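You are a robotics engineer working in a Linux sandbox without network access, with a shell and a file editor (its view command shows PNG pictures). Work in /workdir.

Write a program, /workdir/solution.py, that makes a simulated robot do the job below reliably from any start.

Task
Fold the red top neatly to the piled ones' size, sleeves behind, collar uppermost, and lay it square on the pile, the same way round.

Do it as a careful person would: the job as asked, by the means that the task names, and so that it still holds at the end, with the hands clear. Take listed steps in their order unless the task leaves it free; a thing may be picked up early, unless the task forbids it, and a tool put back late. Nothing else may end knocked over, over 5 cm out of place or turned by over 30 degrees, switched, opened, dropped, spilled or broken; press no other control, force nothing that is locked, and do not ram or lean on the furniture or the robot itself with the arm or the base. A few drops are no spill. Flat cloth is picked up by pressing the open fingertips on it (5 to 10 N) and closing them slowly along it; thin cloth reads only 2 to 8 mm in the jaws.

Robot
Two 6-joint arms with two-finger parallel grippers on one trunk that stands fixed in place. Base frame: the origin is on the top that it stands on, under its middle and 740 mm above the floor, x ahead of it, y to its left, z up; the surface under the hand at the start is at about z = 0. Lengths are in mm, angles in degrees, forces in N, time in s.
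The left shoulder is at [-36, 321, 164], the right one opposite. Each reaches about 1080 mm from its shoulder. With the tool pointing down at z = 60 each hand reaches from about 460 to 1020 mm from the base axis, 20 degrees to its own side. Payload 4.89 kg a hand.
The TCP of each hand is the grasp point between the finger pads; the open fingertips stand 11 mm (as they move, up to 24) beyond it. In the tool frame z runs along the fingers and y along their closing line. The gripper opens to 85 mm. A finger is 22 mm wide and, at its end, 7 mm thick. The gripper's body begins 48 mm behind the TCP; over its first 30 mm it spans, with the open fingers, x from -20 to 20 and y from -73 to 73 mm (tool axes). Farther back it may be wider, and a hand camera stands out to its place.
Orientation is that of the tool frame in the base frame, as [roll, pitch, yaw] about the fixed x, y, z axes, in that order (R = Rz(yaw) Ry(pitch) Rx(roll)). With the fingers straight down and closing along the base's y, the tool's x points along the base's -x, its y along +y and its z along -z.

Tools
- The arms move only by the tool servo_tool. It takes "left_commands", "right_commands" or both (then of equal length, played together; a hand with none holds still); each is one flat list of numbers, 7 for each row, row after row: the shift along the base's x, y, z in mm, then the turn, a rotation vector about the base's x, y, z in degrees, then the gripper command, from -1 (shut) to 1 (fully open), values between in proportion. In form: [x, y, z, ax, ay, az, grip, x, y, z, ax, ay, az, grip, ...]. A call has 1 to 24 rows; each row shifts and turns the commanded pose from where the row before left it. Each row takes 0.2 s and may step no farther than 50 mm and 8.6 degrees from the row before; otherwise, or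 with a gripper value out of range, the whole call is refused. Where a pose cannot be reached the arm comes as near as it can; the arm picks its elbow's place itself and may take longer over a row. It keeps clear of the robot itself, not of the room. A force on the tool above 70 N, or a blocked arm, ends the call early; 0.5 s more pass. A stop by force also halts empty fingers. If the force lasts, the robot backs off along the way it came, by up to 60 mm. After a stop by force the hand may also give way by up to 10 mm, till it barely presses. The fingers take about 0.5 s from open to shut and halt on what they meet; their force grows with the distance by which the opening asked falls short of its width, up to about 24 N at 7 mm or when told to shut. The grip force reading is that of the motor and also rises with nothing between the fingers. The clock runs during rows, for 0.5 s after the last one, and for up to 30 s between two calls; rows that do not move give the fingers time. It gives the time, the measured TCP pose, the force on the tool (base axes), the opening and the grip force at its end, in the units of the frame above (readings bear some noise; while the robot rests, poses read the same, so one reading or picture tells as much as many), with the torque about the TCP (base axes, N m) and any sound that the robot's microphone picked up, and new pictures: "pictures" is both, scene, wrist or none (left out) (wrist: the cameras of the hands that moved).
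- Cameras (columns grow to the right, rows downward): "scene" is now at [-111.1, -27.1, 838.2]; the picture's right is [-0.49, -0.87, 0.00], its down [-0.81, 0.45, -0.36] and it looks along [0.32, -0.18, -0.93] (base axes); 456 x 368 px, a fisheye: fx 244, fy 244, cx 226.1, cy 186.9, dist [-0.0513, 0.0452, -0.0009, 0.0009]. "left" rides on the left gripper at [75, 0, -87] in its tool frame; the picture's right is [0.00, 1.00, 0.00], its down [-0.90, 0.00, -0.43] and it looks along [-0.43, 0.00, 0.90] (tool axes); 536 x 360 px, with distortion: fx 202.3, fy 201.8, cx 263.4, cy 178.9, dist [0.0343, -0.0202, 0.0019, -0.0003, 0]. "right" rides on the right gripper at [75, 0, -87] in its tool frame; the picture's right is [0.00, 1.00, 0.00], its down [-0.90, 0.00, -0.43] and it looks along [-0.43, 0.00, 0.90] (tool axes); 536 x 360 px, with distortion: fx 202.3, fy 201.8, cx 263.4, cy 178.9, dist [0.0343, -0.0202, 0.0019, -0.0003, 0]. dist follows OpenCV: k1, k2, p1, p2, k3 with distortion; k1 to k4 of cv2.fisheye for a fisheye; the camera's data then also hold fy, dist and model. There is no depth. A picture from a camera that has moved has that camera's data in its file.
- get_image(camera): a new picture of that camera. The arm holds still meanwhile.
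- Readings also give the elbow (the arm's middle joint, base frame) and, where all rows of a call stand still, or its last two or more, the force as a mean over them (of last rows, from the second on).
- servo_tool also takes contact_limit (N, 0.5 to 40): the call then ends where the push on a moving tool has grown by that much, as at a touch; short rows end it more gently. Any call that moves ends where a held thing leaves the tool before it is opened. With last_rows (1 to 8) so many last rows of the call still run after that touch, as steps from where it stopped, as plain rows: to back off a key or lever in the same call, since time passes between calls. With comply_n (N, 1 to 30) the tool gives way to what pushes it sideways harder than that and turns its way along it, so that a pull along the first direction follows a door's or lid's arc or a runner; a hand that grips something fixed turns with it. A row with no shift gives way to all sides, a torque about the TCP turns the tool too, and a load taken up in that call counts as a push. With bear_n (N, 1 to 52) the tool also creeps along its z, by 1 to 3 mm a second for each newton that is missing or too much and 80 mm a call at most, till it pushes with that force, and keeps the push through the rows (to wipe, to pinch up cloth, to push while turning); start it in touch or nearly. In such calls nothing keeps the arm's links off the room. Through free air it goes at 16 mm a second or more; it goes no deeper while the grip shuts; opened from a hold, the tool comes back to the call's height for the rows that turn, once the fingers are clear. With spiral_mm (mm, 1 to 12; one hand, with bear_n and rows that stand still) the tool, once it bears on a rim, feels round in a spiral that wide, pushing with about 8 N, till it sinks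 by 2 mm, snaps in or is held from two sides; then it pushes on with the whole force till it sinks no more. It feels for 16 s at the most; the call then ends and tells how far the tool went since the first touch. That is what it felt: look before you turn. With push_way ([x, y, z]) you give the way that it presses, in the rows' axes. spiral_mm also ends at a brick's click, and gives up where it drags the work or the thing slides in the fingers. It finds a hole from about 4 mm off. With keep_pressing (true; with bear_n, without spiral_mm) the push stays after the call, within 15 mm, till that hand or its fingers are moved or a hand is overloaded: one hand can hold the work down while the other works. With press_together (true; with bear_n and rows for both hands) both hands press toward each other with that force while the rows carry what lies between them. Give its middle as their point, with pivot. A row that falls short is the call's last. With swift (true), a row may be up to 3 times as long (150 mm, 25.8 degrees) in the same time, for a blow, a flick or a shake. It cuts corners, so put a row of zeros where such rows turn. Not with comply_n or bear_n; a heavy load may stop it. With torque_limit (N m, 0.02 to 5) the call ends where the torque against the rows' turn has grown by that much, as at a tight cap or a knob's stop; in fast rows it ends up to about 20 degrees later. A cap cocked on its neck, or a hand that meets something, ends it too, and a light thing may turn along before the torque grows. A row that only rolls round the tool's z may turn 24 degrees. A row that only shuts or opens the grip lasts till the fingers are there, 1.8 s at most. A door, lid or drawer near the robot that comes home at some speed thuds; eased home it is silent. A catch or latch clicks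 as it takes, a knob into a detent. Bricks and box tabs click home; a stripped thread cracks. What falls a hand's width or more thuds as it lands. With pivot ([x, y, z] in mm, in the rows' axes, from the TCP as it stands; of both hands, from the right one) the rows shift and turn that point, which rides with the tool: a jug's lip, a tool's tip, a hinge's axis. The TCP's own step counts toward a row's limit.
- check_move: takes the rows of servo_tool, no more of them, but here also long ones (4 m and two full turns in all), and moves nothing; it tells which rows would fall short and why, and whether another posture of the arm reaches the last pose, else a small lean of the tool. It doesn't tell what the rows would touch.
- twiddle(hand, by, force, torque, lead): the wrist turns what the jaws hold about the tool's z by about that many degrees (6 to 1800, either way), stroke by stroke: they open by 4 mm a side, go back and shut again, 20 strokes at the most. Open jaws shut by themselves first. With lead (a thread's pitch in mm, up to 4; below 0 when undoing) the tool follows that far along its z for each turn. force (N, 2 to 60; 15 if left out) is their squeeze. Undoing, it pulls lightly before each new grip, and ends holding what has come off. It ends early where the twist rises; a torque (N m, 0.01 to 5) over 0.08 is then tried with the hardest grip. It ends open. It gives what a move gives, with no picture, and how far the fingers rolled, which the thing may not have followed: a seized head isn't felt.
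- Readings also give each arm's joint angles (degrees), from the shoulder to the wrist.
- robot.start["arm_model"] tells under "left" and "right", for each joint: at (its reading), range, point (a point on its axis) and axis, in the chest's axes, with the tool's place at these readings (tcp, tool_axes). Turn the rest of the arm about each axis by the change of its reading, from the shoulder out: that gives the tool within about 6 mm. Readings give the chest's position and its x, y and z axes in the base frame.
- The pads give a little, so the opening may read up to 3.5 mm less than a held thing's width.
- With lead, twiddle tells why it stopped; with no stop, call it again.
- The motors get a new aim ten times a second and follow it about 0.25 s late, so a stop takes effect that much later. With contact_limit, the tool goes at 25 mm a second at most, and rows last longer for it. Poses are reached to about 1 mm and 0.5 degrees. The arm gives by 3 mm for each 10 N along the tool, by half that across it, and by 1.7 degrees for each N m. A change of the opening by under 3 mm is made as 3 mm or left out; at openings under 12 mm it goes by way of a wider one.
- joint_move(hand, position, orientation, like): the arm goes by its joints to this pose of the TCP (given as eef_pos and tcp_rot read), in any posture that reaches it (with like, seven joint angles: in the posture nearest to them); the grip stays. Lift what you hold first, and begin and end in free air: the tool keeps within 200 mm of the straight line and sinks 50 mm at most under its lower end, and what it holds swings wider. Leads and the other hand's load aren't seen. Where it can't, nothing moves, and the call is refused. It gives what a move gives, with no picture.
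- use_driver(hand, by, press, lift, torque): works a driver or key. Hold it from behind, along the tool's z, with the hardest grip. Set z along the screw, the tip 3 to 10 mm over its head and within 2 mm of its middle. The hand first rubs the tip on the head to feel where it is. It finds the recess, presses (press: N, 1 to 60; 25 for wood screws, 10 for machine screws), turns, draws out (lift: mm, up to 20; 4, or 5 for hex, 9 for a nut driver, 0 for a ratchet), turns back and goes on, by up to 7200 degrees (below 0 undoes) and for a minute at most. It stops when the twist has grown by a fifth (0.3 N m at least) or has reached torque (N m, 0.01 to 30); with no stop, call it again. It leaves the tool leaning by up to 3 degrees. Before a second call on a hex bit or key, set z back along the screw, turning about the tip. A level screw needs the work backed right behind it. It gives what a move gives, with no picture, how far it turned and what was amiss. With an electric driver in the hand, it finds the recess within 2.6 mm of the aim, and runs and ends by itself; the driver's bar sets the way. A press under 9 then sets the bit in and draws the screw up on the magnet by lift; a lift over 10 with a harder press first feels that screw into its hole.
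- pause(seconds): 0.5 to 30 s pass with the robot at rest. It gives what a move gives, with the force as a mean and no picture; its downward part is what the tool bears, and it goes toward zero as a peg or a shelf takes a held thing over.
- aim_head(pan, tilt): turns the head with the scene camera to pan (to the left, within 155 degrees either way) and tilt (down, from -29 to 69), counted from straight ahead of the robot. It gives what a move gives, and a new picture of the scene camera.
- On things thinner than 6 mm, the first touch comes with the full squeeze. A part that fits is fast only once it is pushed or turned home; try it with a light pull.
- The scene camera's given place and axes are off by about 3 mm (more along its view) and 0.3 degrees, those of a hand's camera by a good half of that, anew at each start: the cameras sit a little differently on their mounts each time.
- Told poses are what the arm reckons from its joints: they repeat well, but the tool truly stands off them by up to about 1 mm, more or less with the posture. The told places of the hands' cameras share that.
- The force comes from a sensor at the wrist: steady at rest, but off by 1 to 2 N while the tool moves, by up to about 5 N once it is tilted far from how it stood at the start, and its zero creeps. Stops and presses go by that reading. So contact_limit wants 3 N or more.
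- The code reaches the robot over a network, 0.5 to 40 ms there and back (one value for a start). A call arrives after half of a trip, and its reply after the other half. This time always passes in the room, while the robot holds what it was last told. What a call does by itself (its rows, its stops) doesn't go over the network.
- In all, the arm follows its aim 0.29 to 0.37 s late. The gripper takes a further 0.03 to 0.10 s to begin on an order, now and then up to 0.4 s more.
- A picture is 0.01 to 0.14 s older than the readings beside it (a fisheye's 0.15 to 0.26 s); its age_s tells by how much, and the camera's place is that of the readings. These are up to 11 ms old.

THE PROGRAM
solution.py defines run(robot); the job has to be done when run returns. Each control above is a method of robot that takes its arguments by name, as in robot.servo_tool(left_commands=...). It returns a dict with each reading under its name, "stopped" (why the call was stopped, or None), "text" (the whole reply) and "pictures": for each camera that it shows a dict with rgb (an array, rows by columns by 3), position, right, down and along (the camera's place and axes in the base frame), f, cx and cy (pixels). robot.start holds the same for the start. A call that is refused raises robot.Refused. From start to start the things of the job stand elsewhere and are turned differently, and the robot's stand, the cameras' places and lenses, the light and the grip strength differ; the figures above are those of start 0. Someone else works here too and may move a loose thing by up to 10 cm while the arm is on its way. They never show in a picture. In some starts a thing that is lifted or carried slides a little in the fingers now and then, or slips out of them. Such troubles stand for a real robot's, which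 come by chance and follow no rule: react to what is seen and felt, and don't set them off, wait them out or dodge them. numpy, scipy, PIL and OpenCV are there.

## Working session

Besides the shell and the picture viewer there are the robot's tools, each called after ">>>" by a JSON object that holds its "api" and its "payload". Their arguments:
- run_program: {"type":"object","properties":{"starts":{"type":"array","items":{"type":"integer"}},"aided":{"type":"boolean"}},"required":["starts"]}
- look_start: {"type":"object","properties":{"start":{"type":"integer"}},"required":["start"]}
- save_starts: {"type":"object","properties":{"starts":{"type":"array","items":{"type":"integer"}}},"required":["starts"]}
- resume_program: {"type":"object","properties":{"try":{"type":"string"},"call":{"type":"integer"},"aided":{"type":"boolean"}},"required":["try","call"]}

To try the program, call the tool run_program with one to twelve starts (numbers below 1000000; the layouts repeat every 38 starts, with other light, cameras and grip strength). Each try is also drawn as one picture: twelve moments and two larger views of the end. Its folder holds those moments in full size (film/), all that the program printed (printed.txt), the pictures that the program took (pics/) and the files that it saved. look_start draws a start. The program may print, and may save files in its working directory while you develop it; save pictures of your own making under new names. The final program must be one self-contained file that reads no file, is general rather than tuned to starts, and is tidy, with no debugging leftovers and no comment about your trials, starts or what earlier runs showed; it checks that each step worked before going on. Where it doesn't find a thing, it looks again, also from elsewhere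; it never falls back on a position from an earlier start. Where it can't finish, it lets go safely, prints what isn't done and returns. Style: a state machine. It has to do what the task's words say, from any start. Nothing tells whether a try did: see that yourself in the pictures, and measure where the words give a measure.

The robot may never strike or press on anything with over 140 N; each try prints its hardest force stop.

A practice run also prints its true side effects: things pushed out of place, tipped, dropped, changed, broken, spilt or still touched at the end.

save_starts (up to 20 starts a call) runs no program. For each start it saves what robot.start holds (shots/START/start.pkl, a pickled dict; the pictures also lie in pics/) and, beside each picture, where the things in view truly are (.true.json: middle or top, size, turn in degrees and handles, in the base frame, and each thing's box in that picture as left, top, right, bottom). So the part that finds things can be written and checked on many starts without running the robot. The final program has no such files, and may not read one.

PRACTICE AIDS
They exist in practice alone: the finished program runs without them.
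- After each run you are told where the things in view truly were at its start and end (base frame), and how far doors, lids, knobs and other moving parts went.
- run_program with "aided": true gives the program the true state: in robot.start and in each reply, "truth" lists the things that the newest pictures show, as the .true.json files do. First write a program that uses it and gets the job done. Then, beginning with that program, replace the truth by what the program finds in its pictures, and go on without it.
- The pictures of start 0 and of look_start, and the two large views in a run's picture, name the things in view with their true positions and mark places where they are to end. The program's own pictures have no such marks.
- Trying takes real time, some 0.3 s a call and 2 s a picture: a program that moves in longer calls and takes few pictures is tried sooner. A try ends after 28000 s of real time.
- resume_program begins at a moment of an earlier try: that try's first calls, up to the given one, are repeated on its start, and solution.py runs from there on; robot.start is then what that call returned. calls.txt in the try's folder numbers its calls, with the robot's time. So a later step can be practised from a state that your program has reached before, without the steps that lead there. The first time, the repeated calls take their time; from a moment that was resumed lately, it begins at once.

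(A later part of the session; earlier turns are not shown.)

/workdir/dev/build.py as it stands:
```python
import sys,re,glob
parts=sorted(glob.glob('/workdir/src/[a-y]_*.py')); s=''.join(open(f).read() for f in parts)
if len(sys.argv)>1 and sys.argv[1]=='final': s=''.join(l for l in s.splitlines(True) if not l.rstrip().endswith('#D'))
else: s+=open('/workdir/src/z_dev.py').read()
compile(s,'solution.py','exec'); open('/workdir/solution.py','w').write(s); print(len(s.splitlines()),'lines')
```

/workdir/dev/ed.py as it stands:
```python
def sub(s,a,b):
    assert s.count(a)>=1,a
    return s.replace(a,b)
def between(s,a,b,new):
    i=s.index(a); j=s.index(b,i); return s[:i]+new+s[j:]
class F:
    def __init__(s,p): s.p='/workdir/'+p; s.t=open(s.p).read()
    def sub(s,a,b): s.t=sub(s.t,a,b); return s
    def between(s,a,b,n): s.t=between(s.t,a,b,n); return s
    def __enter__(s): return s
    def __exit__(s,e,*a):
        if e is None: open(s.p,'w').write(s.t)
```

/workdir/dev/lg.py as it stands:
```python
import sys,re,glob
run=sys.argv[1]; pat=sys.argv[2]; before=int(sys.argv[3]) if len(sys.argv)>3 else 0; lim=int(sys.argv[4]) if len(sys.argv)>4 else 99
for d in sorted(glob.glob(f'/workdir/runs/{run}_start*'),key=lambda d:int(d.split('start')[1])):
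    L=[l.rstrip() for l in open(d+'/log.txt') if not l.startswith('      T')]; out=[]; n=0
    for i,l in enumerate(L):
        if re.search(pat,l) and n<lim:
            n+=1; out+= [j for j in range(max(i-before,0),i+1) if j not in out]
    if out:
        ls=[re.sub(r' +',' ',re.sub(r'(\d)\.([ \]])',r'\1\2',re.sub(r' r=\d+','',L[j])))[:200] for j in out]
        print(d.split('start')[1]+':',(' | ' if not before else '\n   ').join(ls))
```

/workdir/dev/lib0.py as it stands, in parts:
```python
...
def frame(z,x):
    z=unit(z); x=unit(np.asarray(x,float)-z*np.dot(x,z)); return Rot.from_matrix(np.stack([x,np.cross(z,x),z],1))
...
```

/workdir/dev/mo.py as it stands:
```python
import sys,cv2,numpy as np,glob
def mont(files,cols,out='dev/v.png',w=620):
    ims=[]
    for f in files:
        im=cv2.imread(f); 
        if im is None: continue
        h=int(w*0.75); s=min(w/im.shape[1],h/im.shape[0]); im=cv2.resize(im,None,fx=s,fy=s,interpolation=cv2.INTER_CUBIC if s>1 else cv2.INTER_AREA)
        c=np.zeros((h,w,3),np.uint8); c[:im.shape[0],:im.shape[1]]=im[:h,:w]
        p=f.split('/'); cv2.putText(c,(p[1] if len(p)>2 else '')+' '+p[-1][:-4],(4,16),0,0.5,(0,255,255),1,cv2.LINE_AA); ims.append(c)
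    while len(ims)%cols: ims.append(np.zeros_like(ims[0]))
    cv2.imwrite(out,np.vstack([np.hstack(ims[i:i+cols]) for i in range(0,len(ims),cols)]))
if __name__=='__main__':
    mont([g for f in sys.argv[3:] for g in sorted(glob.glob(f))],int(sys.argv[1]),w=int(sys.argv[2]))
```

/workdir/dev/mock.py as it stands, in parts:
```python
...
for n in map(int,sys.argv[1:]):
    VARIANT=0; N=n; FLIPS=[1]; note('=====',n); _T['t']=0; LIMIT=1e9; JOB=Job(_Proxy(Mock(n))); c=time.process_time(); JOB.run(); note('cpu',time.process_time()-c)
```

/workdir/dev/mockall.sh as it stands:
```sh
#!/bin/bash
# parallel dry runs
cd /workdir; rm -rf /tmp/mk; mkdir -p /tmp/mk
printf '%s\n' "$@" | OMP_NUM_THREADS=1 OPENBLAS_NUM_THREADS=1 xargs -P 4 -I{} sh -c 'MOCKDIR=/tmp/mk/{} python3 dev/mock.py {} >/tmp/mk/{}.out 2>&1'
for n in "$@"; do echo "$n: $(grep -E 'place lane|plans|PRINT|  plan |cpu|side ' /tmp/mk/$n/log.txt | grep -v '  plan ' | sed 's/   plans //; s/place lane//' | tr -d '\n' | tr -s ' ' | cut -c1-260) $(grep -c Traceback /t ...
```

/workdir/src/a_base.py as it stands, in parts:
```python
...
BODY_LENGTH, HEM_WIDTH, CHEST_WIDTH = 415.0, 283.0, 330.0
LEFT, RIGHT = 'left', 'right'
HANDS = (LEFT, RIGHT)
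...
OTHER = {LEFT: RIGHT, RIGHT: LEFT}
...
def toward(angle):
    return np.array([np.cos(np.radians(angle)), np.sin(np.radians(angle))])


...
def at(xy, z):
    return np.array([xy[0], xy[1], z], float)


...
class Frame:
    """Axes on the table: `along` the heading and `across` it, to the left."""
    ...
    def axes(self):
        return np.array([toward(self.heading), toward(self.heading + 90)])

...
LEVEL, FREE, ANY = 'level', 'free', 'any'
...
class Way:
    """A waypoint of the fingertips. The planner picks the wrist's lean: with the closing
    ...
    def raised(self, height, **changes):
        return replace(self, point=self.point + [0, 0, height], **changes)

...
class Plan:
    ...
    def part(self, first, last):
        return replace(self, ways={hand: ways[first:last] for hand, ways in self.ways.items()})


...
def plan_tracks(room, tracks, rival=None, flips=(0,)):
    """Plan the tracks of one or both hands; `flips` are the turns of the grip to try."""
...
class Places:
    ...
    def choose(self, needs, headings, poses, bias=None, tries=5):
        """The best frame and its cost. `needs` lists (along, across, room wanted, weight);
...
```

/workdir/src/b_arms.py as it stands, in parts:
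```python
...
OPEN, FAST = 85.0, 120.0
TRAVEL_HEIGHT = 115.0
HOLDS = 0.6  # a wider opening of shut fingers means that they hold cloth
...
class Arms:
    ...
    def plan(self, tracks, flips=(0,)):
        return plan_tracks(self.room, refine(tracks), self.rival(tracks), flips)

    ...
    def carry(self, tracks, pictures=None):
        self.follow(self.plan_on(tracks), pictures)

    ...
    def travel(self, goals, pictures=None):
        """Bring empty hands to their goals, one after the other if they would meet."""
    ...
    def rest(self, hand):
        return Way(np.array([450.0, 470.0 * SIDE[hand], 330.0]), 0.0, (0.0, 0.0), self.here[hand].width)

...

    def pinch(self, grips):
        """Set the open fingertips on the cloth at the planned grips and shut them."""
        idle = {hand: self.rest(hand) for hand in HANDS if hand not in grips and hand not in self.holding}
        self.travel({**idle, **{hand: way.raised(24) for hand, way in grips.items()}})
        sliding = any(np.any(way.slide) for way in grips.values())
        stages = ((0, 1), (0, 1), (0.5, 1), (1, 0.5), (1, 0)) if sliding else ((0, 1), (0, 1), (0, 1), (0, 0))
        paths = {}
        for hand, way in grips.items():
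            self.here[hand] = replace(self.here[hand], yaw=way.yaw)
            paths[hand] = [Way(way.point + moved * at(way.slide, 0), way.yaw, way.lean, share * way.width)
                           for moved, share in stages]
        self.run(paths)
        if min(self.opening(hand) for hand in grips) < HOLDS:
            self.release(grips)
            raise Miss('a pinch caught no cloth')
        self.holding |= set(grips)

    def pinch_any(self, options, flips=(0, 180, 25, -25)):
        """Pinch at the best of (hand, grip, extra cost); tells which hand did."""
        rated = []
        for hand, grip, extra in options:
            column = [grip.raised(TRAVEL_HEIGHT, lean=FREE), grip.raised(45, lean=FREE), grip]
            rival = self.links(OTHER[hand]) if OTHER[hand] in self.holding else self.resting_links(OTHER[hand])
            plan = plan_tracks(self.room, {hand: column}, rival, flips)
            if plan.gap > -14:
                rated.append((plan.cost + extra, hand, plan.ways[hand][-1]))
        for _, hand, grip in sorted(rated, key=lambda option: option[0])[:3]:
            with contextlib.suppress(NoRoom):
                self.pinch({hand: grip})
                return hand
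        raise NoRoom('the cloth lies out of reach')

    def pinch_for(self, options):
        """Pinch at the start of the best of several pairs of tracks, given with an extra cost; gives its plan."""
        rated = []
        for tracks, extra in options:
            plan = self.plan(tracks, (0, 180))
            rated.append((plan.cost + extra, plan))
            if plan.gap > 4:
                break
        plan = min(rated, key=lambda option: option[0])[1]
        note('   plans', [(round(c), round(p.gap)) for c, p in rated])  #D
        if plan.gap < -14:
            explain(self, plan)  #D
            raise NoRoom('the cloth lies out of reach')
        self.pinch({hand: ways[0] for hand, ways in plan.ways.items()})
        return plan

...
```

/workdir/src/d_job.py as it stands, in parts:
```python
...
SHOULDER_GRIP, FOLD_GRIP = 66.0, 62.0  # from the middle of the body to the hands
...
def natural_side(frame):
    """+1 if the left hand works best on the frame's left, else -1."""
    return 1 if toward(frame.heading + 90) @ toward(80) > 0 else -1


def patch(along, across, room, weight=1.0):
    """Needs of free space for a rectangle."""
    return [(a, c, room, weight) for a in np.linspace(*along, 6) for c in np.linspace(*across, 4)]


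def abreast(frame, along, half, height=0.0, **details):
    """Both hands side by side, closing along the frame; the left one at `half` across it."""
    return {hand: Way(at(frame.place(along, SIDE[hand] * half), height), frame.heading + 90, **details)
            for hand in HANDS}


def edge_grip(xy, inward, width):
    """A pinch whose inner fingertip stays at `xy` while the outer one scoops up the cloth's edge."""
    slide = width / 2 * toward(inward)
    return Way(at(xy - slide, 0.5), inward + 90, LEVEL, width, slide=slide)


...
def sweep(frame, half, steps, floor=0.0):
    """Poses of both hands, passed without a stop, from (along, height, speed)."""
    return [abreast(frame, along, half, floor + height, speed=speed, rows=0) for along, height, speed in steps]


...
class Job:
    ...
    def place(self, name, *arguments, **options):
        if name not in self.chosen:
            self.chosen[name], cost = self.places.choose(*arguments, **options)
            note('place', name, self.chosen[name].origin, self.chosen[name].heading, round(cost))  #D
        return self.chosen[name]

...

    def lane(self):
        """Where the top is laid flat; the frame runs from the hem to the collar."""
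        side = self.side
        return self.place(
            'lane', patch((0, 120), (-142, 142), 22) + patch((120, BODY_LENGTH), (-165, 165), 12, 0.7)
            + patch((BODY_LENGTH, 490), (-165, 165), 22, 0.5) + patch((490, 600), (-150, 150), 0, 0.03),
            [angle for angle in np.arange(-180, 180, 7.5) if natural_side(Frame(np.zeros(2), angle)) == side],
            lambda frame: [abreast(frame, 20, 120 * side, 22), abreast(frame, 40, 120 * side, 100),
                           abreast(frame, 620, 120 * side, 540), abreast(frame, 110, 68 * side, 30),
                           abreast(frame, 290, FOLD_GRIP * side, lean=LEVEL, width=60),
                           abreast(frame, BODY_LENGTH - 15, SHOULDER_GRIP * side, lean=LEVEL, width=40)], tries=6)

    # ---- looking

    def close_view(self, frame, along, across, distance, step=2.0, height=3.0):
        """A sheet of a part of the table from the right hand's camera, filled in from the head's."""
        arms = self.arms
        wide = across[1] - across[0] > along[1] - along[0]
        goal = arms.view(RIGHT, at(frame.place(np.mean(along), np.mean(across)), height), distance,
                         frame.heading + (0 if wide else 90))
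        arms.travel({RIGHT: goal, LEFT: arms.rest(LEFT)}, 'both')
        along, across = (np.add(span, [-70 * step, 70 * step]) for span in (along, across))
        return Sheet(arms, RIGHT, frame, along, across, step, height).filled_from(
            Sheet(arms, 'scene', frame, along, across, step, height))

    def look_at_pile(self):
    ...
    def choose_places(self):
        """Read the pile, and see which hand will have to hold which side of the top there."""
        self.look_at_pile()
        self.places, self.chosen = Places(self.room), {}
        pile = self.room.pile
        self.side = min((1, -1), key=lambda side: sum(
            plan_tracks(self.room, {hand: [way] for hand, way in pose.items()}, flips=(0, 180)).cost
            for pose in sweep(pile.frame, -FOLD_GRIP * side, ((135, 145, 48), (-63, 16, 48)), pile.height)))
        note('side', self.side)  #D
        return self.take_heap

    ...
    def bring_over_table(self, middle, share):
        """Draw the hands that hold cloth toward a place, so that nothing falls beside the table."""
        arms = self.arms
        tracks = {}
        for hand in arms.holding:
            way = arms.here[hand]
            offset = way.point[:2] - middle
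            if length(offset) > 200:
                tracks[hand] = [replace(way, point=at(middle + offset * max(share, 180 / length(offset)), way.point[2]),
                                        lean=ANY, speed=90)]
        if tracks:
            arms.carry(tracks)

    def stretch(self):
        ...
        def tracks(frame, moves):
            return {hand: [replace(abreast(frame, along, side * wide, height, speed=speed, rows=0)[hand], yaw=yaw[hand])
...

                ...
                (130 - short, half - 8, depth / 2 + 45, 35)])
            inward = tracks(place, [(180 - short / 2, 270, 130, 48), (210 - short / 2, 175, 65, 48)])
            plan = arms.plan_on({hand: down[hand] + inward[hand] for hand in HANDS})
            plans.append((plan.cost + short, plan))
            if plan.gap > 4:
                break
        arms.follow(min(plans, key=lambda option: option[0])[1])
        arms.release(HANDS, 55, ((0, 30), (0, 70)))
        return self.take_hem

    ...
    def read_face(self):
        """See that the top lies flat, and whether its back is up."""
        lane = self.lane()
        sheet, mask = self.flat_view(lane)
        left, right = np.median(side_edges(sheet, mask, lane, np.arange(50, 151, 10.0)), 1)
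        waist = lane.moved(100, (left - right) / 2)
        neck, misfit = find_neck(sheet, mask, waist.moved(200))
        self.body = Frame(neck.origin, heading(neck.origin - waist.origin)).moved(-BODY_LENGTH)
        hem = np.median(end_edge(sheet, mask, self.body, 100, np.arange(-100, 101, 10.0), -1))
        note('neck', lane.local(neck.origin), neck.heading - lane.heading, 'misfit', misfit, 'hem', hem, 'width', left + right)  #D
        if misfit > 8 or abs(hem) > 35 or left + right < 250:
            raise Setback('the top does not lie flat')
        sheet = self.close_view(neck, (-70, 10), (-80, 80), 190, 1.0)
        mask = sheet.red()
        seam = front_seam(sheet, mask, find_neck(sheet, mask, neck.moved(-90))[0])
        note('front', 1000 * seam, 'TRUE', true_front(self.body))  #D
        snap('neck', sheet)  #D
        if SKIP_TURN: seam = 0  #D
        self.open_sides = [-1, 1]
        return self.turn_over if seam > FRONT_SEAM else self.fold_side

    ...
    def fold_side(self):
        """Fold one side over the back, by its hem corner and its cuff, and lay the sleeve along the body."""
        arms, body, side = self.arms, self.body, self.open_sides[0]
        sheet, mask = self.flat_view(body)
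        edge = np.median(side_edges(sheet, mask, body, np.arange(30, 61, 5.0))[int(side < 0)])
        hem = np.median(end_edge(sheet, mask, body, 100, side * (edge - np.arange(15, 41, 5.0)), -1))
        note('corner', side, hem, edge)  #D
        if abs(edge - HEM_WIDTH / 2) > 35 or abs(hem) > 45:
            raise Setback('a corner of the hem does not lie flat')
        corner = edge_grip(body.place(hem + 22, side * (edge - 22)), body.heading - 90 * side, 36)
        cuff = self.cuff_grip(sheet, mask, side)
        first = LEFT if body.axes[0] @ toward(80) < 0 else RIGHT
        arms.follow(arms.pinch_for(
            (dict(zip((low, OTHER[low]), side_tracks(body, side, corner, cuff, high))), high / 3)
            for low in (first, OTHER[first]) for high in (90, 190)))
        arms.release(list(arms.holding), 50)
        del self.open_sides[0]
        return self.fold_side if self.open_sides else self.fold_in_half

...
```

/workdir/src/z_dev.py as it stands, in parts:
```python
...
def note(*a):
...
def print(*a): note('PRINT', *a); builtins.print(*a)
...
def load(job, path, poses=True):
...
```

```bash
cd /workdir; for n in 0 4; do echo == $n; grep -v '^#' /tmp/mk/$n/log.txt | sed -n 13,18p | cut -c1-200; done; python3 dev/pl.py 0 3 4 12 17 22 28 30 15 20 25 1 >/dev/null
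```

```text
== 0
place trail left [ 240. -140.] 120.0 4
  plan 187 -20 -20.2 fingers/body right 3 4 [ 278. -190.  349.] [ 19. -58.] [-26. -28. 115.  35. 129. -86.]
PRINT hand_over: there is no room for a move
STATE start_over
  plan 194 -22 -21.9 fingers/body right 3 4 [ 276. -188.  349.] [ 19. -58.] [-26. -28. 115.  35. 129. -86.]
PRINT let_go: there is no room for a move
== 4
place trail left [  80. -240.] 75.0 12
  plan 295 -22 -22.5 fingers/upper left 7 20 [  87. -222.  615.] [45. 39.] [ 53.   8.  58.  72. 149. -55.]
PRINT hand_over: there is no room for a move
STATE start_over
  plan 809 -39 -39.2 fingers/upper left 14 23 [  82. -231.  593.] [52. 39.] [ 53.   9.  61.  69. 155. -61.]
PRINT let_go: there is no room for a move
```

View /workdir/dev/v.png

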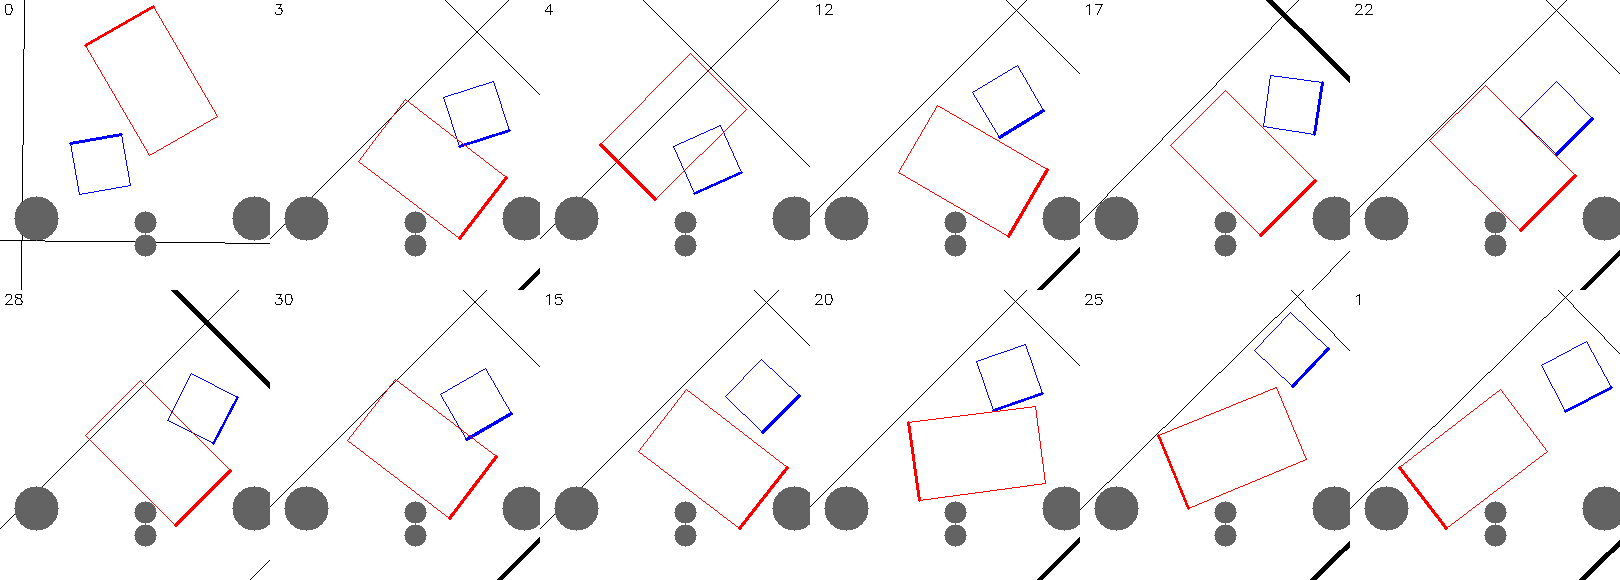

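```bash
cd /workdir; python3 dev/mo.py 3 520 shots/4/pics/000_scene.png shots/28/pics/000_scene.png shots/0/pics/000_scene.png; python3 - <<'EOF'
import json
for n in range(38):
    th={t['name']:t for t in json.load(open(f'/workdir/shots/{n}/pics/000_scene.true.json'))['things']}
    b=th.get('folded blue thermal top'); r=[t for k,t in th.items() if 'red' in k]
    print(n,[round(x) for x in b['centre'][:2]],round((b['yaw']+90)%360),[round(x) for x in r[0]['centre'][:2]] if r and 'centre' in r[0] else None,end=' | ')
EOF
```

```text
0 [266, 172] 10 [183, -75] | 1 [568, -310] 208 [305, -30] | 2 [490, -193] 203 [295, 11] | 3 [461, -234] 198 [220, -11] | 4 [287, -84] 204 [2, 181] | 5 [564, -253] 258 [305, 56] | 6 [511, -262] 246 [261, -74] | 7 [531, -181] 241 [258, -61] | 8 [535, -323] 206 [323, -18] | 9 [547, -185] 223 [256, 2] | 10 [569, -301] 250 [299, -50] | 11 [565, -275] 222 [258, 39] | 12 [509, -202] 211 [243, 74] | 13 [527, -185] 215 [254, 35] | 14 [433, -285] 228 [182, -59] | 15 [493, -295] 226 [214, 6] | 16 [482, -193] 231 [289, 29] | 17 [497, -258] 262 [295, 36] | 18 [549, -204] 258 [246, 35] | 19 [505, -232] 222 [319, -14] | 20 [563, -207] 199 [243, -54] | 21 [251, 195] 8 [193, -160] | 22 [446, -233] 225 [247, -18] | 23 [515, -223] 209 [207, -18] | 24 [513, -307] 244 [360, -30] | 25 [671, -253] 226 [262, -1] | 26 [509, -155] 203 [297, 8] | 27 [476, -212] 208 [217, -15] | 28 [443, -219] 243 [193, 11] | 29 [488, -341] 225 [265, -121] | 30 [460, -234] 210 [238, -39] | 31 [572, -242] 213 [222, -40] | 32 [530, -248] 251 [299, 19] | 33 [540, -259] 221 [269, -44] | 34 [539, -199] 195 [249, -27] | 35 [538, -246] 256 [269, -84] | 36 [491, -358] 252 [218, -89] | 37 [513, -289] 197 [283, -32] | 
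```

View /workdir/dev/v.png

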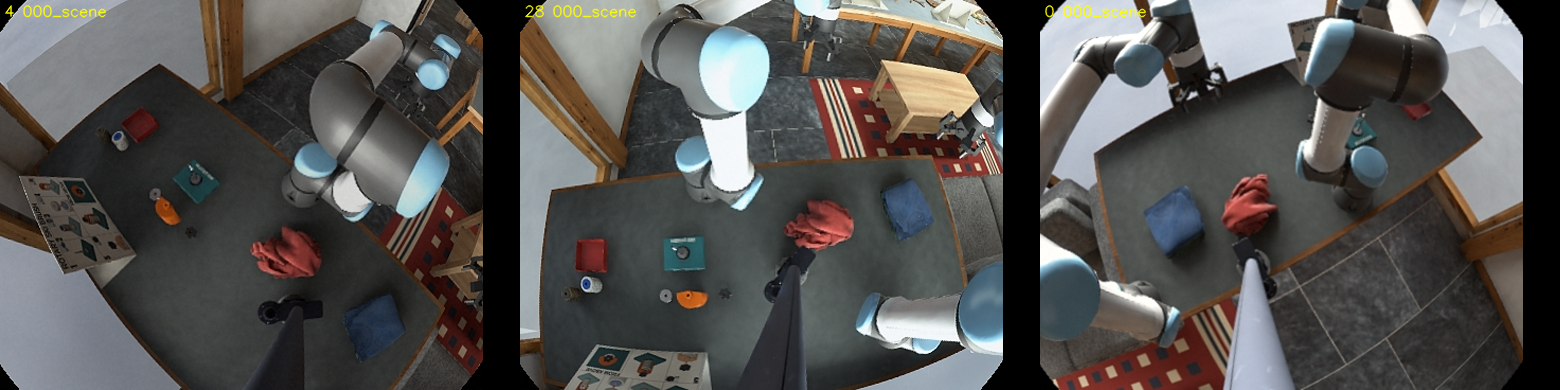

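```bash
cd /workdir; cat > /tmp/ed2.py <<'EOF'
import sys; sys.path.insert(0,'/workdir/dev')
from ed import *
with F('src/b_arms.py') as f:
    f.between('''    def pinch(self, grips):''','''        sliding = any''','''    def pinch(self, approaches):
        """Come down on the cloth with open fingertips and shut them; an approach is a planned pose above a grip and the grip."""
        grips = {hand: grip for hand, (_, grip) in approaches.items()}
        idle = {hand: self.rest(hand) for hand in HANDS if hand not in grips and hand not in self.holding}
        self.travel({**idle, **{hand: above for hand, (above, _) in approaches.items()}})
''')
    f.sub('''grip.raised(45, lean=FREE), grip]''','''grip.raised(HOVER), grip]''')
    f.sub('''hand, plan.ways[hand][-1]))
        for _, hand, grip in sorted''','''hand, plan.ways[hand][1:]))
        for _, hand, approach in sorted''')
    f.sub('self.pinch({hand: grip})','self.pinch({hand: approach})')
    f.sub('''            plan = self.plan(tracks, (0, 180))
''','''            plan = self.plan({hand: [ways[0].raised(HOVER), *ways] for hand, ways in tracks.items()}, (0, 180))
''')
    f.sub('''        self.pinch({hand: ways[0] for hand, ways in plan.ways.items()})
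        return plan''','''        self.pinch({hand: ways[:2] for hand, ways in plan.ways.items()})
        return plan.part(1, None)''')
    f.sub('TRAVEL_HEIGHT = 115.0','TRAVEL_HEIGHT, HOVER = 115.0, 26.0')
with F('src/d_job.py') as f:
    f.between('''    def lane(self):''','''    # ---- looking''','''    def lane(self):
        """Where the top is laid flat; the frame runs from the hem to the collar."""
        if 'lane' not in self.chosen:
            self.chosen['lane'] = self.choose_lane(self.side)[0]
        return self.chosen['lane']

    def choose_lane(self, side):
        def poses(frame):
            low = hem_hand(frame)
            return [abreast(frame, 20, 120 * side, 22), abreast(frame, 40, 120 * side, 100),
                    abreast(frame, 580, 120 * side, 540), abreast(frame, 105, SHOULDER_GRIP * side, 30),
                    abreast(frame, 290, FOLD_GRIP * side, lean=LEVEL, width=60),
                    abreast(frame, BODY_LENGTH - 15, SHOULDER_GRIP * side, lean=LEVEL, width=40),
                    *({low: edge_grip(frame.place(22, 126 * edge), frame.heading - 90 * edge, 36).raised(height)}
                      for edge in (1, -1) for height in (0, 60))]

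        lane, cost = self.places.choose(
            patch((0, 120), (-142, 142), 25) + patch((120, BODY_LENGTH), (-165, 165), 12, 0.7)
            + patch((BODY_LENGTH, 490), (-165, 165), 22, 0.5),
            [angle for angle in np.arange(-180, 180, 7.5) if natural_side(Frame(np.zeros(2), angle)) == side],
            poses, tries=10)
        note('place lane', side, lane.origin, lane.heading, round(cost))  #D
        return lane, cost

''')
    f.between('''        pile = self.room.pile
        self.side = min''','''        note('side', self.side)''','''        pile, options = self.room.pile, []
        for side in (1, -1):
            cost = sum(plan_tracks(self.room, {hand: [way] for hand, way in pose.items()}, flips=(0, 180)).cost
                       for pose in sweep(pile.frame, -FOLD_GRIP * side, ((135, 145, 48), (-63, 16, 48)), pile.height))
            if not options or cost < options[0][0]:
                lane, cramp = self.choose_lane(side)
                options.append((cost + cramp, side, lane))
            note('side cost', side, cost)  #D
        _, self.side, self.chosen['lane'] = min(options)
''')
    f.sub('''def patch(along''','''def hem_hand(frame):
    """The hand that works best at the near end of the frame while the other works at the far end."""
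    return LEFT if frame.axes[0] @ toward(80) < 0 else RIGHT


def patch(along''')
    f.sub('''        first = LEFT if body.axes[0] @ toward(80) < 0 else RIGHT
''','')
    f.sub('for low in (first, OTHER[first])','for low in (hem_hand(body), OTHER[hem_hand(body)])')
    f.sub('''        if tracks:
            arms.carry(tracks)''','''        if tracks:
            with contextlib.suppress(NoRoom):
                arms.carry(tracks)''')
EOF
python3 /tmp/ed2.py && python3 dev/build.py; sed -i "s/|cpu|side '/|cpu'/; s/-P 4/-P 2/" dev/mockall.sh; sed -i 's/FLIPS=\[1\]/FLIPS=[]/' dev/mock.py; time dev/mockall.sh 0 1 2 3 9 10 12 14 15 16 17 19 20 21 22 26 28 30 36
```

```text
1751 lines
0:  1 [ 260. -140.] 15.0 3 -1 [780. 120.] -150.0 0[(0, 35)][(39, 15)][(40, 17)][(3, 31)][(9, 16)]cpu 17.3 0
1:  1 [140. 240.] -52.5 3[(17, 17)][(48, 19)][(40, 17)][(6, 13)][(13, 17)]cpu 16.1 0
2:  1 [ 140. -260.] 60.0 12 -1 [400. 160.] -120.0 13[(20, 19)][(105, 8)][(93, 17)][(9, 15)][(11, 19)]cpu 21.3 0
3:  1 [ 120. -260.] 52.5 16 -1 [ 160. -280.] 82.5 20[(15, 11)][(76, 12)][(83, 17)][(7, 15)][(9, 22)]cpu 18.8 0
9:  1 [ 140. -260.] 52.5 9 -1 [460. 140.] -127.5 9[(16, 16)][(94, 15)][(125, 12)][(9, 15)][(10, 20)]cpu 20.9 0
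10:  1 [ 120. -280.] 45.0 11 -1 [ 500. -180.] 135.0 8[(5, 21)][(41, 8)][(295, -7), (329, -7), (1049, -63), (1095, -63)][(5, 10)][(26, 13)]cpu 22.3 0
12:  1 [ 140. -260.] 60.0 9 -1 [400. 180.] -120.0 11[(20, 19)][(106, 8)][(94, 17)][(9, 15)][(10, 20)]cpu 21.5 0
14:  1 [ 100. -240.] 45.0 7 -1 [ 400. -200.] 120.0 17[(11, 16)][(49, 11)][(57, 17)][(7, 14)][(10, 20)]cpu 20.5 0
15:  1 [ 120. -280.] 45.0 7 -1 [ 160. -280.] 82.5 14[(12, 13)][(57, 12)][(76, 15)][(8, 18)][(11, 20)]cpu 19.7 0
16:  1 [ 120. -240.] 52.5 6 -1 [400. 160.] -120.0 11[(12, 14)][(51, 9)][(54, 12)][(5, 13)][(10, 18)]cpu 23.1 0
17:  1 [ 120. -240.] 45.0 3 -1 [ 200. -280.] 82.5 8[(11, 16)][(42, 16)][(55, 13)][(6, 11)][(17, 19)]cpu 21.7 0
19:  1 [ 120. -260.] 52.5 8 -1 [460. 120.] -127.5 12[(17, 11)][(100, 13)][(95, 16)][(11, 18)][(11, 21)]cpu 20.5 0
20:  1 [ 140. -260.] 52.5 5 -1 [460. 120.] -127.5 3[(12, 16)][(46, 14)][(54, 15)][(5, 17)][(8, 19)]cpu 23.2 0
21:  1 [ 240. -240.] 45.0 2 -1 [620. 120.] -127.5 1[(5, 24)][(36, 22)][(36, 21)][(4, 21)][(13, 21)]cpu 20.4 0
22:  1 [ 140. -240.] 60.0 12 -1 [340. 200.] -112.5 11[(17, 17)][(103, 4)][(78, 16)][(8, 13)][(11, 19)]cpu 20.7 0
26:  1 [ 140. -260.] 60.0 11 -1 [ 240. -280.] 90.0 14[(19, 18)][(101, 5)][(90, 15)][(9, 15)][(10, 17)]cpu 21.2 0
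28:  1 [ 100. -220.] 45.0 13 -1 [ 140. -300.] 82.5 22[(13, 11)][(43, 16)][(51, 16)][(5, 13)][(12, 21)]cpu 19.7 0
30:  1 [ 140. -240.] 60.0 10 -1 [340. 200.] -112.5 11[(17, 18)][(105, 4)][(86, 17)][(8, 19)][(11, 22)]cpu 20.6 0
36:  1 [ 120. -280.] 45.0 7 -1 [ 460. -220.] 127.5 7[(12, 13)][(57, 12)][(76, 15)][(8, 18)][(20, 15)]cpu 19.1 0
real	3m32.915s
user	6m31.903s
sys	0m5.692s
```

```bash
cd /workdir; grep -E '  plan |side cost' /tmp/mk/10/log.txt /tmp/mk/22/log.txt /tmp/mk/0/log.txt | cut -c1-200
```

```text
/tmp/mk/10/log.txt:side cost 1 0.7
/tmp/mk/10/log.txt:side cost -1 2.4
/tmp/mk/10/log.txt:  plan 56 1 1.4 body-foot left 10 11 [83. 67. 27.] [-11.  17.] [ 67.  -4. 156. 172.  87.  10.]
/tmp/mk/10/log.txt:  plan 265 -7 -6.7 body-foot left 0 18 [83. 67.  1.] [-11.  17.] [ 67.   4. 158. 182.  87.  10.]
/tmp/mk/22/log.txt:  plan 356 -20 -20.1 wrist/upper right 14 16 [-111.  305.  166.] [39. -7.] [ 79.  31.  81. 112. 130. -91.]
/tmp/mk/22/log.txt:side cost 1 0.5
/tmp/mk/22/log.txt:side cost -1 3.9
/tmp/mk/22/log.txt:  plan 73 4 4.3 fingers-foot left 8 18 [106. -15.  90.] [45. 13.] [ 41.   6. 125. 101. 128.  43.]
/tmp/mk/0/log.txt:side cost 1 4.9
/tmp/mk/0/log.txt:side cost -1 0.1
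/tmp/mk/0/log.txt:  plan 187 -20 -20.2 fingers/body right 3 4 [ 278. -190.  349.] [ 19. -58.] [-26. -28. 115.  35. 129. -86.]
```

```bash
cd /workdir; cat > /tmp/ed3.py <<'EOF'
import sys; sys.path.insert(0,'/workdir/dev')
from ed import *
with F('src/d_job.py') as f:
    f.sub('''                    *({low: edge_grip(frame.place(22, 126 * edge), frame.heading - 90 * edge, 36).raised(height)}
''','''                    *({low: edge_grip(frame.place(22, 126 * edge), frame.heading - 90 * edge, 36).raised(height),
                       OTHER[low]: Way(at(frame.place(480, 130 * edge), height), frame.heading, LEVEL, 64)}
''')
EOF
python3 /tmp/ed3.py && python3 dev/build.py; time dev/mockall.sh 1 2 10 14 22 25 36 37 20 5
```

```text
1752 lines
1:  1 [140. 240.] -52.5 3[(17, 17)][(48, 19)][(40, 17)][(6, 13)][(13, 17)]cpu 16.9 0
2:  1 [ 140. -260.] 60.0 12 -1 [400. 160.] -120.0 15[(20, 19)][(105, 8)][(93, 17)][(9, 15)][(11, 19)]cpu 22.1 0
10:  1 [ 120. -280.] 45.0 11 -1 [ 280. -260.] 105.0 20[(14, 13)][(85, 15)][(94, 16)][(10, 17)][(15, 20)]cpu 20.0 0
14:  1 [ 100. -240.] 45.0 7 -1 [ 400. -200.] 120.0 17[(11, 16)][(49, 11)][(57, 17)][(7, 14)][(10, 20)]cpu 21.2 0
22:  1 [ 140. -240.] 60.0 13 -1 [340. 200.] -112.5 14[(17, 17)][(103, 4)][(78, 16)][(8, 13)][(11, 19)]cpu 20.9 0
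25:  1 [140. 240.] -52.5 3[(17, 17)][(47, 19)][(40, 17)][(5, 17)][(14, 18)]cpu 16.6 0
36:  1 [ 120. -280.] 45.0 7 -1 [ 360. -260.] 112.5 14[(12, 13)][(57, 12)][(76, 15)][(8, 18)][(20, 15)]cpu 20.4 0
37:  1 [ 100. -260.] 45.0 9 -1 [ 400. -220.] 120.0 16[(18, 11)][(85, 17)][(92, 16)][(12, 11)][(10, 20)]cpu 19.8 0
20:  1 [ 140. -240.] 45.0 5 -1 [460. 120.] -127.5 4[(10, 16)][(41, 16)][(51, 15)][(6, 13)][(7, 20)]cpu 22.0 0
5:  1 [ 140. -240.] 45.0 2 -1 [ 460. -160.] 127.5 5[(10, 16)][(41, 16)][(51, 15)][(6, 13)][(15, 18)]cpu 22.4 0
real	1m45.938s
user	3m24.042s
sys	0m3.279s
```

```bash
cd /workdir; python3 dev/build.py; ls runs | tail -3; rm -rf dev/src_028; cp -r src dev/src_028
```

```text
1752 lines
025_start3
026_start3
027_start3
```

>>> {"api": "run_program", "payload": {"starts": [1,2,3,8,10,13,14,16,21,22,26,36], "aided": true}}

```text
start 1: the program ran to its end; ended at 187 s after 68 calls; force stops 0; side effects: none; picture: runs/028_start1/film.png
truly, at the start (base frame, mm): red thermal top middle [305.0, -30.0, 27.0], its own corners (two of the hem, then the upper outer ends) [[400.0, -45.0, 2.0], [171.0, -29.0, 4.0], [259.0, -5.0, 1.0], [321.0, -23.0, 1.0]], the middle of its top edge [242.0, -95.0, 2.0], 16% lying open; folded blue thermal top middle [568.0, -310.0, 39.0], turned 118.0 degrees; folded green thermal top middle [574.0, -319.0, 13.0], turned 115.0 degrees
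truly, at the end (base frame, mm): red thermal top middle [574.0, -317.0, 65.0], its own corners (two of the hem, then the upper outer ends) [[495.0, -301.0, 63.0], [545.0, -423.0, 65.0], [559.0, -405.0, 71.0], [507.0, -270.0, 72.0]], the middle of its top edge [491.0, -364.0, 63.0], 25% lying open; folded blue thermal top middle [568.0, -310.0, 39.0], turned 118.0 degrees; folded green thermal top middle [574.0, -319.0, 13.0], turned 115.0 degrees
solution.py:130: RuntimeWarning: divide by zero encountered in divide
  s = np.clip((uv * vw - vv * uw) / (uu * vv - uv * uv + 1), 0, 1)

start 2: the program ran to its end; ended at 260 s after 94 calls; force stops 0; side effects: thermal top is still touched; picture: runs/028_start2/film.png
truly, at the start (base frame, mm): red thermal top middle [295.0, 11.0, 27.0], its own corners (two of the hem, then the upper outer ends) [[382.0, -30.0, 2.0], [167.0, 51.0, 4.0], [258.0, 49.0, 1.0], [312.0, 14.0, 1.0]], the middle of its top edge [216.0, -32.0, 2.0], 16% lying open; folded blue thermal top middle [490.0, -193.0, 39.0], turned 113.0 degrees; folded green thermal top middle [495.0, -203.0, 13.0], turned 110.0 degrees
truly, at the end (base frame, mm): red thermal top middle [222.0, -111.0, 23.0], its own corners (two of the hem, then the upper outer ends) [[212.0, -234.0, 34.0], [262.0, -170.0, 168.0], [187.0, 46.0, 33.0], [213.0, -94.0, 6.0]], the middle of its top edge [283.0, 65.0, 7.0], 39% lying open; folded blue thermal top middle [490.0, -193.0, 39.0], turned 113.0 degrees; folded green thermal top middle [495.0, -203.0, 13.0], turned 110.0 degrees
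fold_in_half: the sides are not folded in as they should be

start 3: the program ran to its end; ended at 261 s after 96 calls; force stops 0; side effects: thermal top is still touched; picture: runs/028_start3/film.png
truly, at the start (base frame, mm): red thermal top middle [220.0, -11.0, 27.0], its own corners (two of the hem, then the upper outer ends) [[277.0, -89.0, 2.0], [126.0, 83.0, 4.0], [205.0, 39.0, 1.0], [237.0, -17.0, 1.0]], the middle of its top edge [130.0, -13.0, 2.0], 16% lying open; folded blue thermal top middle [461.0, -234.0, 39.0], turned 108.0 degrees; folded green thermal top middle [464.0, -245.0, 13.0], turned 106.0 degrees
truly, at the end (base frame, mm): red thermal top middle [365.0, 10.0, 32.0], its own corners (two of the hem, then the upper outer ends) [[367.0, -134.0, 31.0], [275.0, -46.0, 20.0], [317.0, 133.0, 35.0], [395.0, 70.0, 36.0]], the middle of its top edge [407.0, 156.0, 126.0], 29% lying open; folded blue thermal top middle [461.0, -234.0, 39.0], turned 108.0 degrees; folded green thermal top middle [464.0, -245.0, 13.0], turned 106.0 degrees
fold_in_half: the sides are not folded in as they should be

start 8: the program ran to its end; ended at 263 s after 102 calls; force stops 0; side effects: thermal top is still touched; picture: runs/028_start8/film.png
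truly, at the start (base frame, mm): red thermal top middle [323.0, -18.0, 27.0], its own corners (two of the hem, then the upper outer ends) [[405.0, -68.0, 2.0], [199.0, 33.0, 4.0], [290.0, 23.0, 1.0], [340.0, -17.0, 1.0]], the middle of its top edge [240.0, -54.0, 2.0], 16% lying open; folded blue thermal top middle [535.0, -323.0, 39.0], turned 116.0 degrees; folded green thermal top middle [541.0, -332.0, 13.0], turned 113.0 degrees
truly, at the end (base frame, mm): red thermal top middle [349.0, -178.0, 224.0], its own corners (two of the hem, then the upper outer ends) [[364.0, -247.0, 634.0], [181.0, 4.0, 13.0], [324.0, -167.0, 39.0], [325.0, -257.0, 347.0]], the middle of its top edge [340.0, -261.0, 178.0], 17% lying open
solution.py:130: RuntimeWarning: divide by zero encountered in divide
  s = np.clip((uv * vw - vv * uw) / (uu * vv - uv * uv + 1), 0, 1)
lay_on_pile: the folded top is not the size of the pile
read_face: the top does not lie flat

start 10: the program ran to its end; ended at 261 s after 104 calls; force stops 0; side effects: thermal top is still touched; picture: runs/028_start10/film.png
truly, at the start (base frame, mm): red thermal top middle [299.0, -50.0, 27.0], its own corners (two of the hem, then the upper outer ends) [[386.0, -93.0, 2.0], [172.0, -9.0, 4.0], [263.0, -13.0, 1.0], [317.0, -48.0, 1.0]], the middle of its top edge [220.0, -93.0, 2.0], 16% lying open; folded blue thermal top middle [569.0, -301.0, 39.0], turned 160.0 degrees; folded green thermal top middle [593.0, -297.0, 13.0], turned 158.0 degrees
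truly, at the end (base frame, mm): red thermal top middle [304.0, -108.0, 8.0], its own corners (two of the hem, then the upper outer ends) [[356.0, 167.0, 7.0], [537.0, -32.0, 11.0], [445.0, -154.0, 11.0], [256.0, 31.0, 1.0]], the middle of its top edge [394.0, -27.0, 2.0], 73% lying open; folded blue thermal top middle [569.0, -301.0, 39.0], turned 160.0 degrees; folded green thermal top middle [593.0, -297.0, 13.0], turned 158.0 degrees; dust guard middle [-192.0, 105.0, 46.0], turned 135.0 degrees; brush stand middle [-106.0, 233.0, 66.0], turned 135.0 degrees
lay_on_pile: the folded top is not the size of the pile

start 13: the program ran to its end; ended at 265 s after 94 calls; force stops 0; side effects: thermal top is still touched; picture: runs/028_start13/film.png
truly, at the start (base frame, mm): red thermal top middle [254.0, 35.0, 27.0], its own corners (two of the hem, then the upper outer ends) [[309.0, -44.0, 2.0], [162.0, 133.0, 4.0], [240.0, 86.0, 1.0], [270.0, 29.0, 1.0]], the middle of its top edge [164.0, 36.0, 2.0], 16% lying open; folded blue thermal top middle [527.0, -185.0, 39.0], turned 125.0 degrees; folded green thermal top middle [536.0, -193.0, 13.0], turned 123.0 degrees
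truly, at the end (base frame, mm): red thermal top middle [259.0, -108.0, 22.0], its own corners (two of the hem, then the upper outer ends) [[277.0, -185.0, 167.0], [199.0, -230.0, 11.0], [345.0, -36.0, 30.0], [284.0, 65.0, 29.0]], the middle of its top edge [399.0, 38.0, 2.0], 45% lying open; folded blue thermal top middle [527.0, -185.0, 39.0], turned 125.0 degrees; folded green thermal top middle [536.0, -193.0, 13.0], turned 123.0 degrees
fold_in_half: the sides are not folded in as they should be

start 14: the program ran to its end; ended at 261 s after 101 calls; force stops 0; side effects: thermal top is still touched; picture: runs/028_start14/film.png
truly, at the start (base frame, mm): red thermal top middle [182.0, -59.0, 27.0], its own corners (two of the hem, then the upper outer ends) [[235.0, -140.0, 2.0], [94.0, 41.0, 4.0], [170.0, -8.0, 1.0], [199.0, -66.0, 1.0]], the middle of its top edge [92.0, -55.0, 2.0], 16% lying open; folded blue thermal top middle [433.0, -285.0, 39.0], turned 138.0 degrees; folded green thermal top middle [452.0, -285.0, 13.0], turned 135.0 degrees
truly, at the end (base frame, mm): red thermal top middle [360.0, -4.0, 369.0], its own corners (two of the hem, then the upper outer ends) [[361.0, -441.0, 474.0], [362.0, 447.0, 485.0], [369.0, 158.0, 303.0], [369.0, -176.0, 308.0]], the middle of its top edge [376.0, -10.0, 265.0], 18% lying open
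read_face: the top does not lie flat
fold_in_half: the sides are not folded in as they should be

start 16: the program ran to its end; ended at 262 s after 98 calls; force stops 0; side effects: thermal top is still touched; picture: runs/028_start16/film.png
truly, at the start (base frame, mm): red thermal top middle [289.0, 29.0, 27.0], its own corners (two of the hem, then the upper outer ends) [[384.0, 13.0, 2.0], [155.0, 32.0, 4.0], [243.0, 55.0, 1.0], [305.0, 36.0, 1.0]], the middle of its top edge [225.0, -35.0, 2.0], 16% lying open; folded blue thermal top middle [482.0, -193.0, 39.0], turned 141.0 degrees; folded green thermal top middle [504.0, -191.0, 13.0], turned 138.0 degrees
truly, at the end (base frame, mm): red thermal top middle [218.0, -103.0, 11.0], its own corners (two of the hem, then the upper outer ends) [[167.0, -218.0, 11.0], [89.0, -164.0, 17.0], [225.0, 61.0, 21.0], [354.0, -47.0, 30.0]], the middle of its top edge [329.0, 77.0, 6.0], 44% lying open; folded blue thermal top middle [482.0, -193.0, 39.0], turned 141.0 degrees; folded green thermal top middle [504.0, -191.0, 13.0], turned 138.0 degrees; star knob middle [-113.0, 113.0, 12.0], turned 135.0 degrees
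fold_in_half: the sides are not folded in as they should be

start 21: the program ran to its end; ended at 261 s after 95 calls; force stops 0; side effects: none; picture: runs/028_start21/film.png
truly, at the start (base frame, mm): red thermal top middle [193.0, -160.0, 27.0], its own corners (two of the hem, then the upper outer ends) [[141.0, -79.0, 2.0], [282.0, -260.0, 4.0], [205.0, -211.0, 1.0], [177.0, -153.0, 1.0]], the middle of its top edge [283.0, -164.0, 2.0], 16% lying open; dust guard middle [412.0, -560.0, 46.0], turned -90.0 degrees; star knob middle [400.0, -460.0, 12.0], turned -90.0 degrees; clamp disc middle [400.0, -660.0, 6.0], turned -90.0 degrees; brush stand middle [260.0, -590.0, 66.0], turned -90.0 degrees; leaflet middle [688.0, -750.0, 133.0], turned -90.0 degrees; folded blue thermal top middle [251.0, 195.0, 39.0], turned -82.0 degrees
truly, at the end (base frame, mm): red thermal top middle [512.0, -33.0, 12.0], its own corners (two of the hem, then the upper outer ends) [[536.0, 89.0, 14.0], [606.0, 39.0, 17.0], [500.0, -212.0, 19.0], [366.0, -119.0, 9.0]], the middle of its top edge [388.0, -200.0, 3.0], 46% lying open; folded blue thermal top middle [251.0, 195.0, 39.0], turned -82.0 degrees; folded green thermal top middle [233.0, 209.0, 13.0], turned -85.0 degrees
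fold_in_half: a pinch caught no cloth
fold_in_half: the cloth slipped out of the fingers
fold_in_half: the sides are not folded in as they should be

start 22: the program ran to its end; ended at 260 s after 97 calls; force stops 0; side effects: none; picture: runs/028_start22/film.png
truly, at the start (base frame, mm): red thermal top middle [247.0, -18.0, 27.0], its own corners (two of the hem, then the upper outer ends) [[332.0, -63.0, 2.0], [121.0, 26.0, 4.0], [212.0, 21.0, 1.0], [265.0, -16.0, 1.0]], the middle of its top edge [167.0, -58.0, 2.0], 16% lying open; folded blue thermal top middle [446.0, -233.0, 39.0], turned 135.0 degrees; folded green thermal top middle [462.0, -236.0, 13.0], turned 133.0 degrees
truly, at the end (base frame, mm): red thermal top middle [221.0, -85.0, 11.0], its own corners (two of the hem, then the upper outer ends) [[212.0, -227.0, 23.0], [106.0, -151.0, 19.0], [223.0, 63.0, 21.0], [333.0, 21.0, 21.0]], the middle of its top edge [314.0, 109.0, 2.0], 45% lying open; folded blue thermal top middle [446.0, -233.0, 39.0], turned 135.0 degrees; folded green thermal top middle [462.0, -236.0, 13.0], turned 133.0 degrees; star knob middle [-113.0, 113.0, 12.0], turned 135.0 degrees
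fold_in_half: the sides are not folded in as they should be

start 26: the program ran to its end; ended at 261 s after 95 calls; force stops 0; side effects: thermal top is still touched; picture: runs/028_start26/film.png
truly, at the start (base frame, mm): red thermal top middle [297.0, 8.0, 27.0], its own corners (two of the hem, then the upper outer ends) [[392.0, -8.0, 2.0], [163.0, 12.0, 4.0], [251.0, 34.0, 1.0], [313.0, 16.0, 1.0]], the middle of its top edge [233.0, -55.0, 2.0], 16% lying open; folded blue thermal top middle [509.0, -155.0, 39.0], turned 113.0 degrees; folded green thermal top middle [514.0, -165.0, 13.0], turned 111.0 degrees
truly, at the end (base frame, mm): red thermal top middle [202.0, -131.0, 11.0], its own corners (two of the hem, then the upper outer ends) [[106.0, -208.0, 42.0], [178.0, -270.0, 23.0], [297.0, -30.0, 34.0], [219.0, 23.0, 23.0]], the middle of its top edge [330.0, 30.0, 2.0], 42% lying open; star knob middle [-113.0, 113.0, 12.0], turned 135.0 degrees; folded blue thermal top middle [509.0, -155.0, 39.0], turned 113.0 degrees; folded green thermal top middle [514.0, -165.0, 13.0], turned 111.0 degrees
fold_in_half: the sides are not folded in as they should be

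start 36: the program ran to its end; ended at 172 s after 61 calls; force stops 0; side effects: none; picture: runs/028_start36/film.png
truly, at the start (base frame, mm): red thermal top middle [218.0, -89.0, 27.0], its own corners (two of the hem, then the upper outer ends) [[285.0, -158.0, 2.0], [112.0, -7.0, 4.0], [197.0, -41.0, 1.0], [236.0, -93.0, 1.0]], the middle of its top edge [129.0, -102.0, 2.0], 16% lying open; folded blue thermal top middle [491.0, -358.0, 39.0], turned 162.0 degrees; folded green thermal top middle [514.0, -356.0, 13.0], turned 160.0 degrees
truly, at the end (base frame, mm): red thermal top middle [500.0, -361.0, 63.0], its own corners (two of the hem, then the upper outer ends) [[428.0, -411.0, 58.0], [464.0, -492.0, 44.0], [532.0, -391.0, 58.0], [431.0, -368.0, 68.0]], the middle of its top edge [488.0, -436.0, 74.0], 26% lying open; folded blue thermal top middle [491.0, -358.0, 39.0], turned 162.0 degrees; folded green thermal top middle [514.0, -356.0, 13.0], turned 160.0 degrees
```

```bash
cd /workdir; python3 dev/mo.py 6 330 'runs/028_start*/s*strip.png' ; ls runs/028_start*/s*strip.png | wc -l; python3 dev/lg.py 028 'STATE|PRINT|front' | sed 's/STATE //g; s/hand_over/H/g; s/take_heap/HEAP/g; s/survey | //; s/choose_places | //; s/fold_side/FS/g; s/take_hem/TH/g; s/read_face/RF/g; s/stretch/ST/g' | cut -c1-330
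```

```text
16
1: clear_shoulder | HEAP | H | H | ST | TH | RF | front 28.9 TRUE 1.0 | FS | FS | fold_in_half | lay_on_pile | verify
2: clear_shoulder | HEAP | H | H | ST | TH | RF | front 32.4 TRUE 1.0 | FS | FS | fold_in_half | PRINT fold_in_half: the sides are not folded in as they should be | start_over | HEAP | H | H | ST | TH | RF | front -0.5 TRUE -1.0 | FS | FS
3: HEAP | H | H | ST | TH | RF | front 32.3 TRUE 1.0 | FS | FS | fold_in_half | PRINT fold_in_half: the sides are not folded in as they should be | start_over | HEAP | H | H | ST | TH | RF | front 30.6 TRUE -1.0 | FS | FS | fold_in_half
8: clear_shoulder | HEAP | H | H | ST | TH | RF | front 31.1 TRUE 1.0 | FS | FS | fold_in_half | lay_on_pile | PRINT lay_on_pile: the folded top is not the size of the pile | start_over | HEAP | H | H | ST | TH | RF | PRINT RF: the top does not lie flat | start_over | HEAP | H
10: HEAP | H | H | ST | TH | RF | front 27.7 TRUE 1.0 | FS | FS | fold_in_half | lay_on_pile | PRINT lay_on_pile: the folded top is not the size of the pile | start_over | HEAP | H | H | ST | H | ST | TH
13: clear_shoulder | HEAP | H | H | ST | TH | RF | front 30.6 TRUE 1.0 | FS | FS | fold_in_half | PRINT fold_in_half: the sides are not folded in as they should be | start_over | HEAP | H | H | ST | TH | RF | front 28.2 TRUE 1.0 | FS | FS
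14: HEAP | H | H | ST | TH | RF | PRINT RF: the top does not lie flat | start_over | HEAP | H | H | ST | TH | RF | front 18.0 TRUE -1.0 | FS | FS | fold_in_half | PRINT fold_in_half: the sides are not folded in as they should be | start_over | HEAP | H | H | ST
16: clear_shoulder | HEAP | H | H | ST | TH | RF | front 30.6 TRUE 1.0 | FS | FS | fold_in_half | PRINT fold_in_half: the sides are not folded in as they should be | start_over | HEAP | H | H | ST | TH | RF | front 0.1 TRUE -1.0 | FS | FS | fold_in_half
21: HEAP | H | H | ST | TH | RF | front 4.3 TRUE -1.0 | FS | FS | fold_in_half | PRINT fold_in_half: a pinch caught no cloth | fold_in_half | PRINT fold_in_half: the cloth slipped out of the fingers | hang_again | H | H | ST | TH | RF | front 3.1 TRUE -1.0 | FS | FS | fold_in_half | PRINT fold_in_half: the sides are not folded i
22: clear_shoulder | HEAP | H | H | ST | TH | RF | front 33.1 TRUE 1.0 | FS | FS | fold_in_half | PRINT fold_in_half: the sides are not folded in as they should be | start_over | HEAP | H | H | ST | TH | RF | front 7.1 TRUE -1.0 | FS | FS | fold_in_half
26: clear_shoulder | HEAP | H | H | ST | TH | RF | front 33.9 TRUE 1.0 | FS | FS | fold_in_half | PRINT fold_in_half: the sides are not folded in as they should be | start_over | HEAP | H | H | ST | TH | RF | front 31.4 TRUE 1.0 | FS | FS
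36: HEAP | H | H | ST | TH | RF | front 31.6 TRUE 1.0 | FS | FS | fold_in_half | lay_on_pile | verify
```

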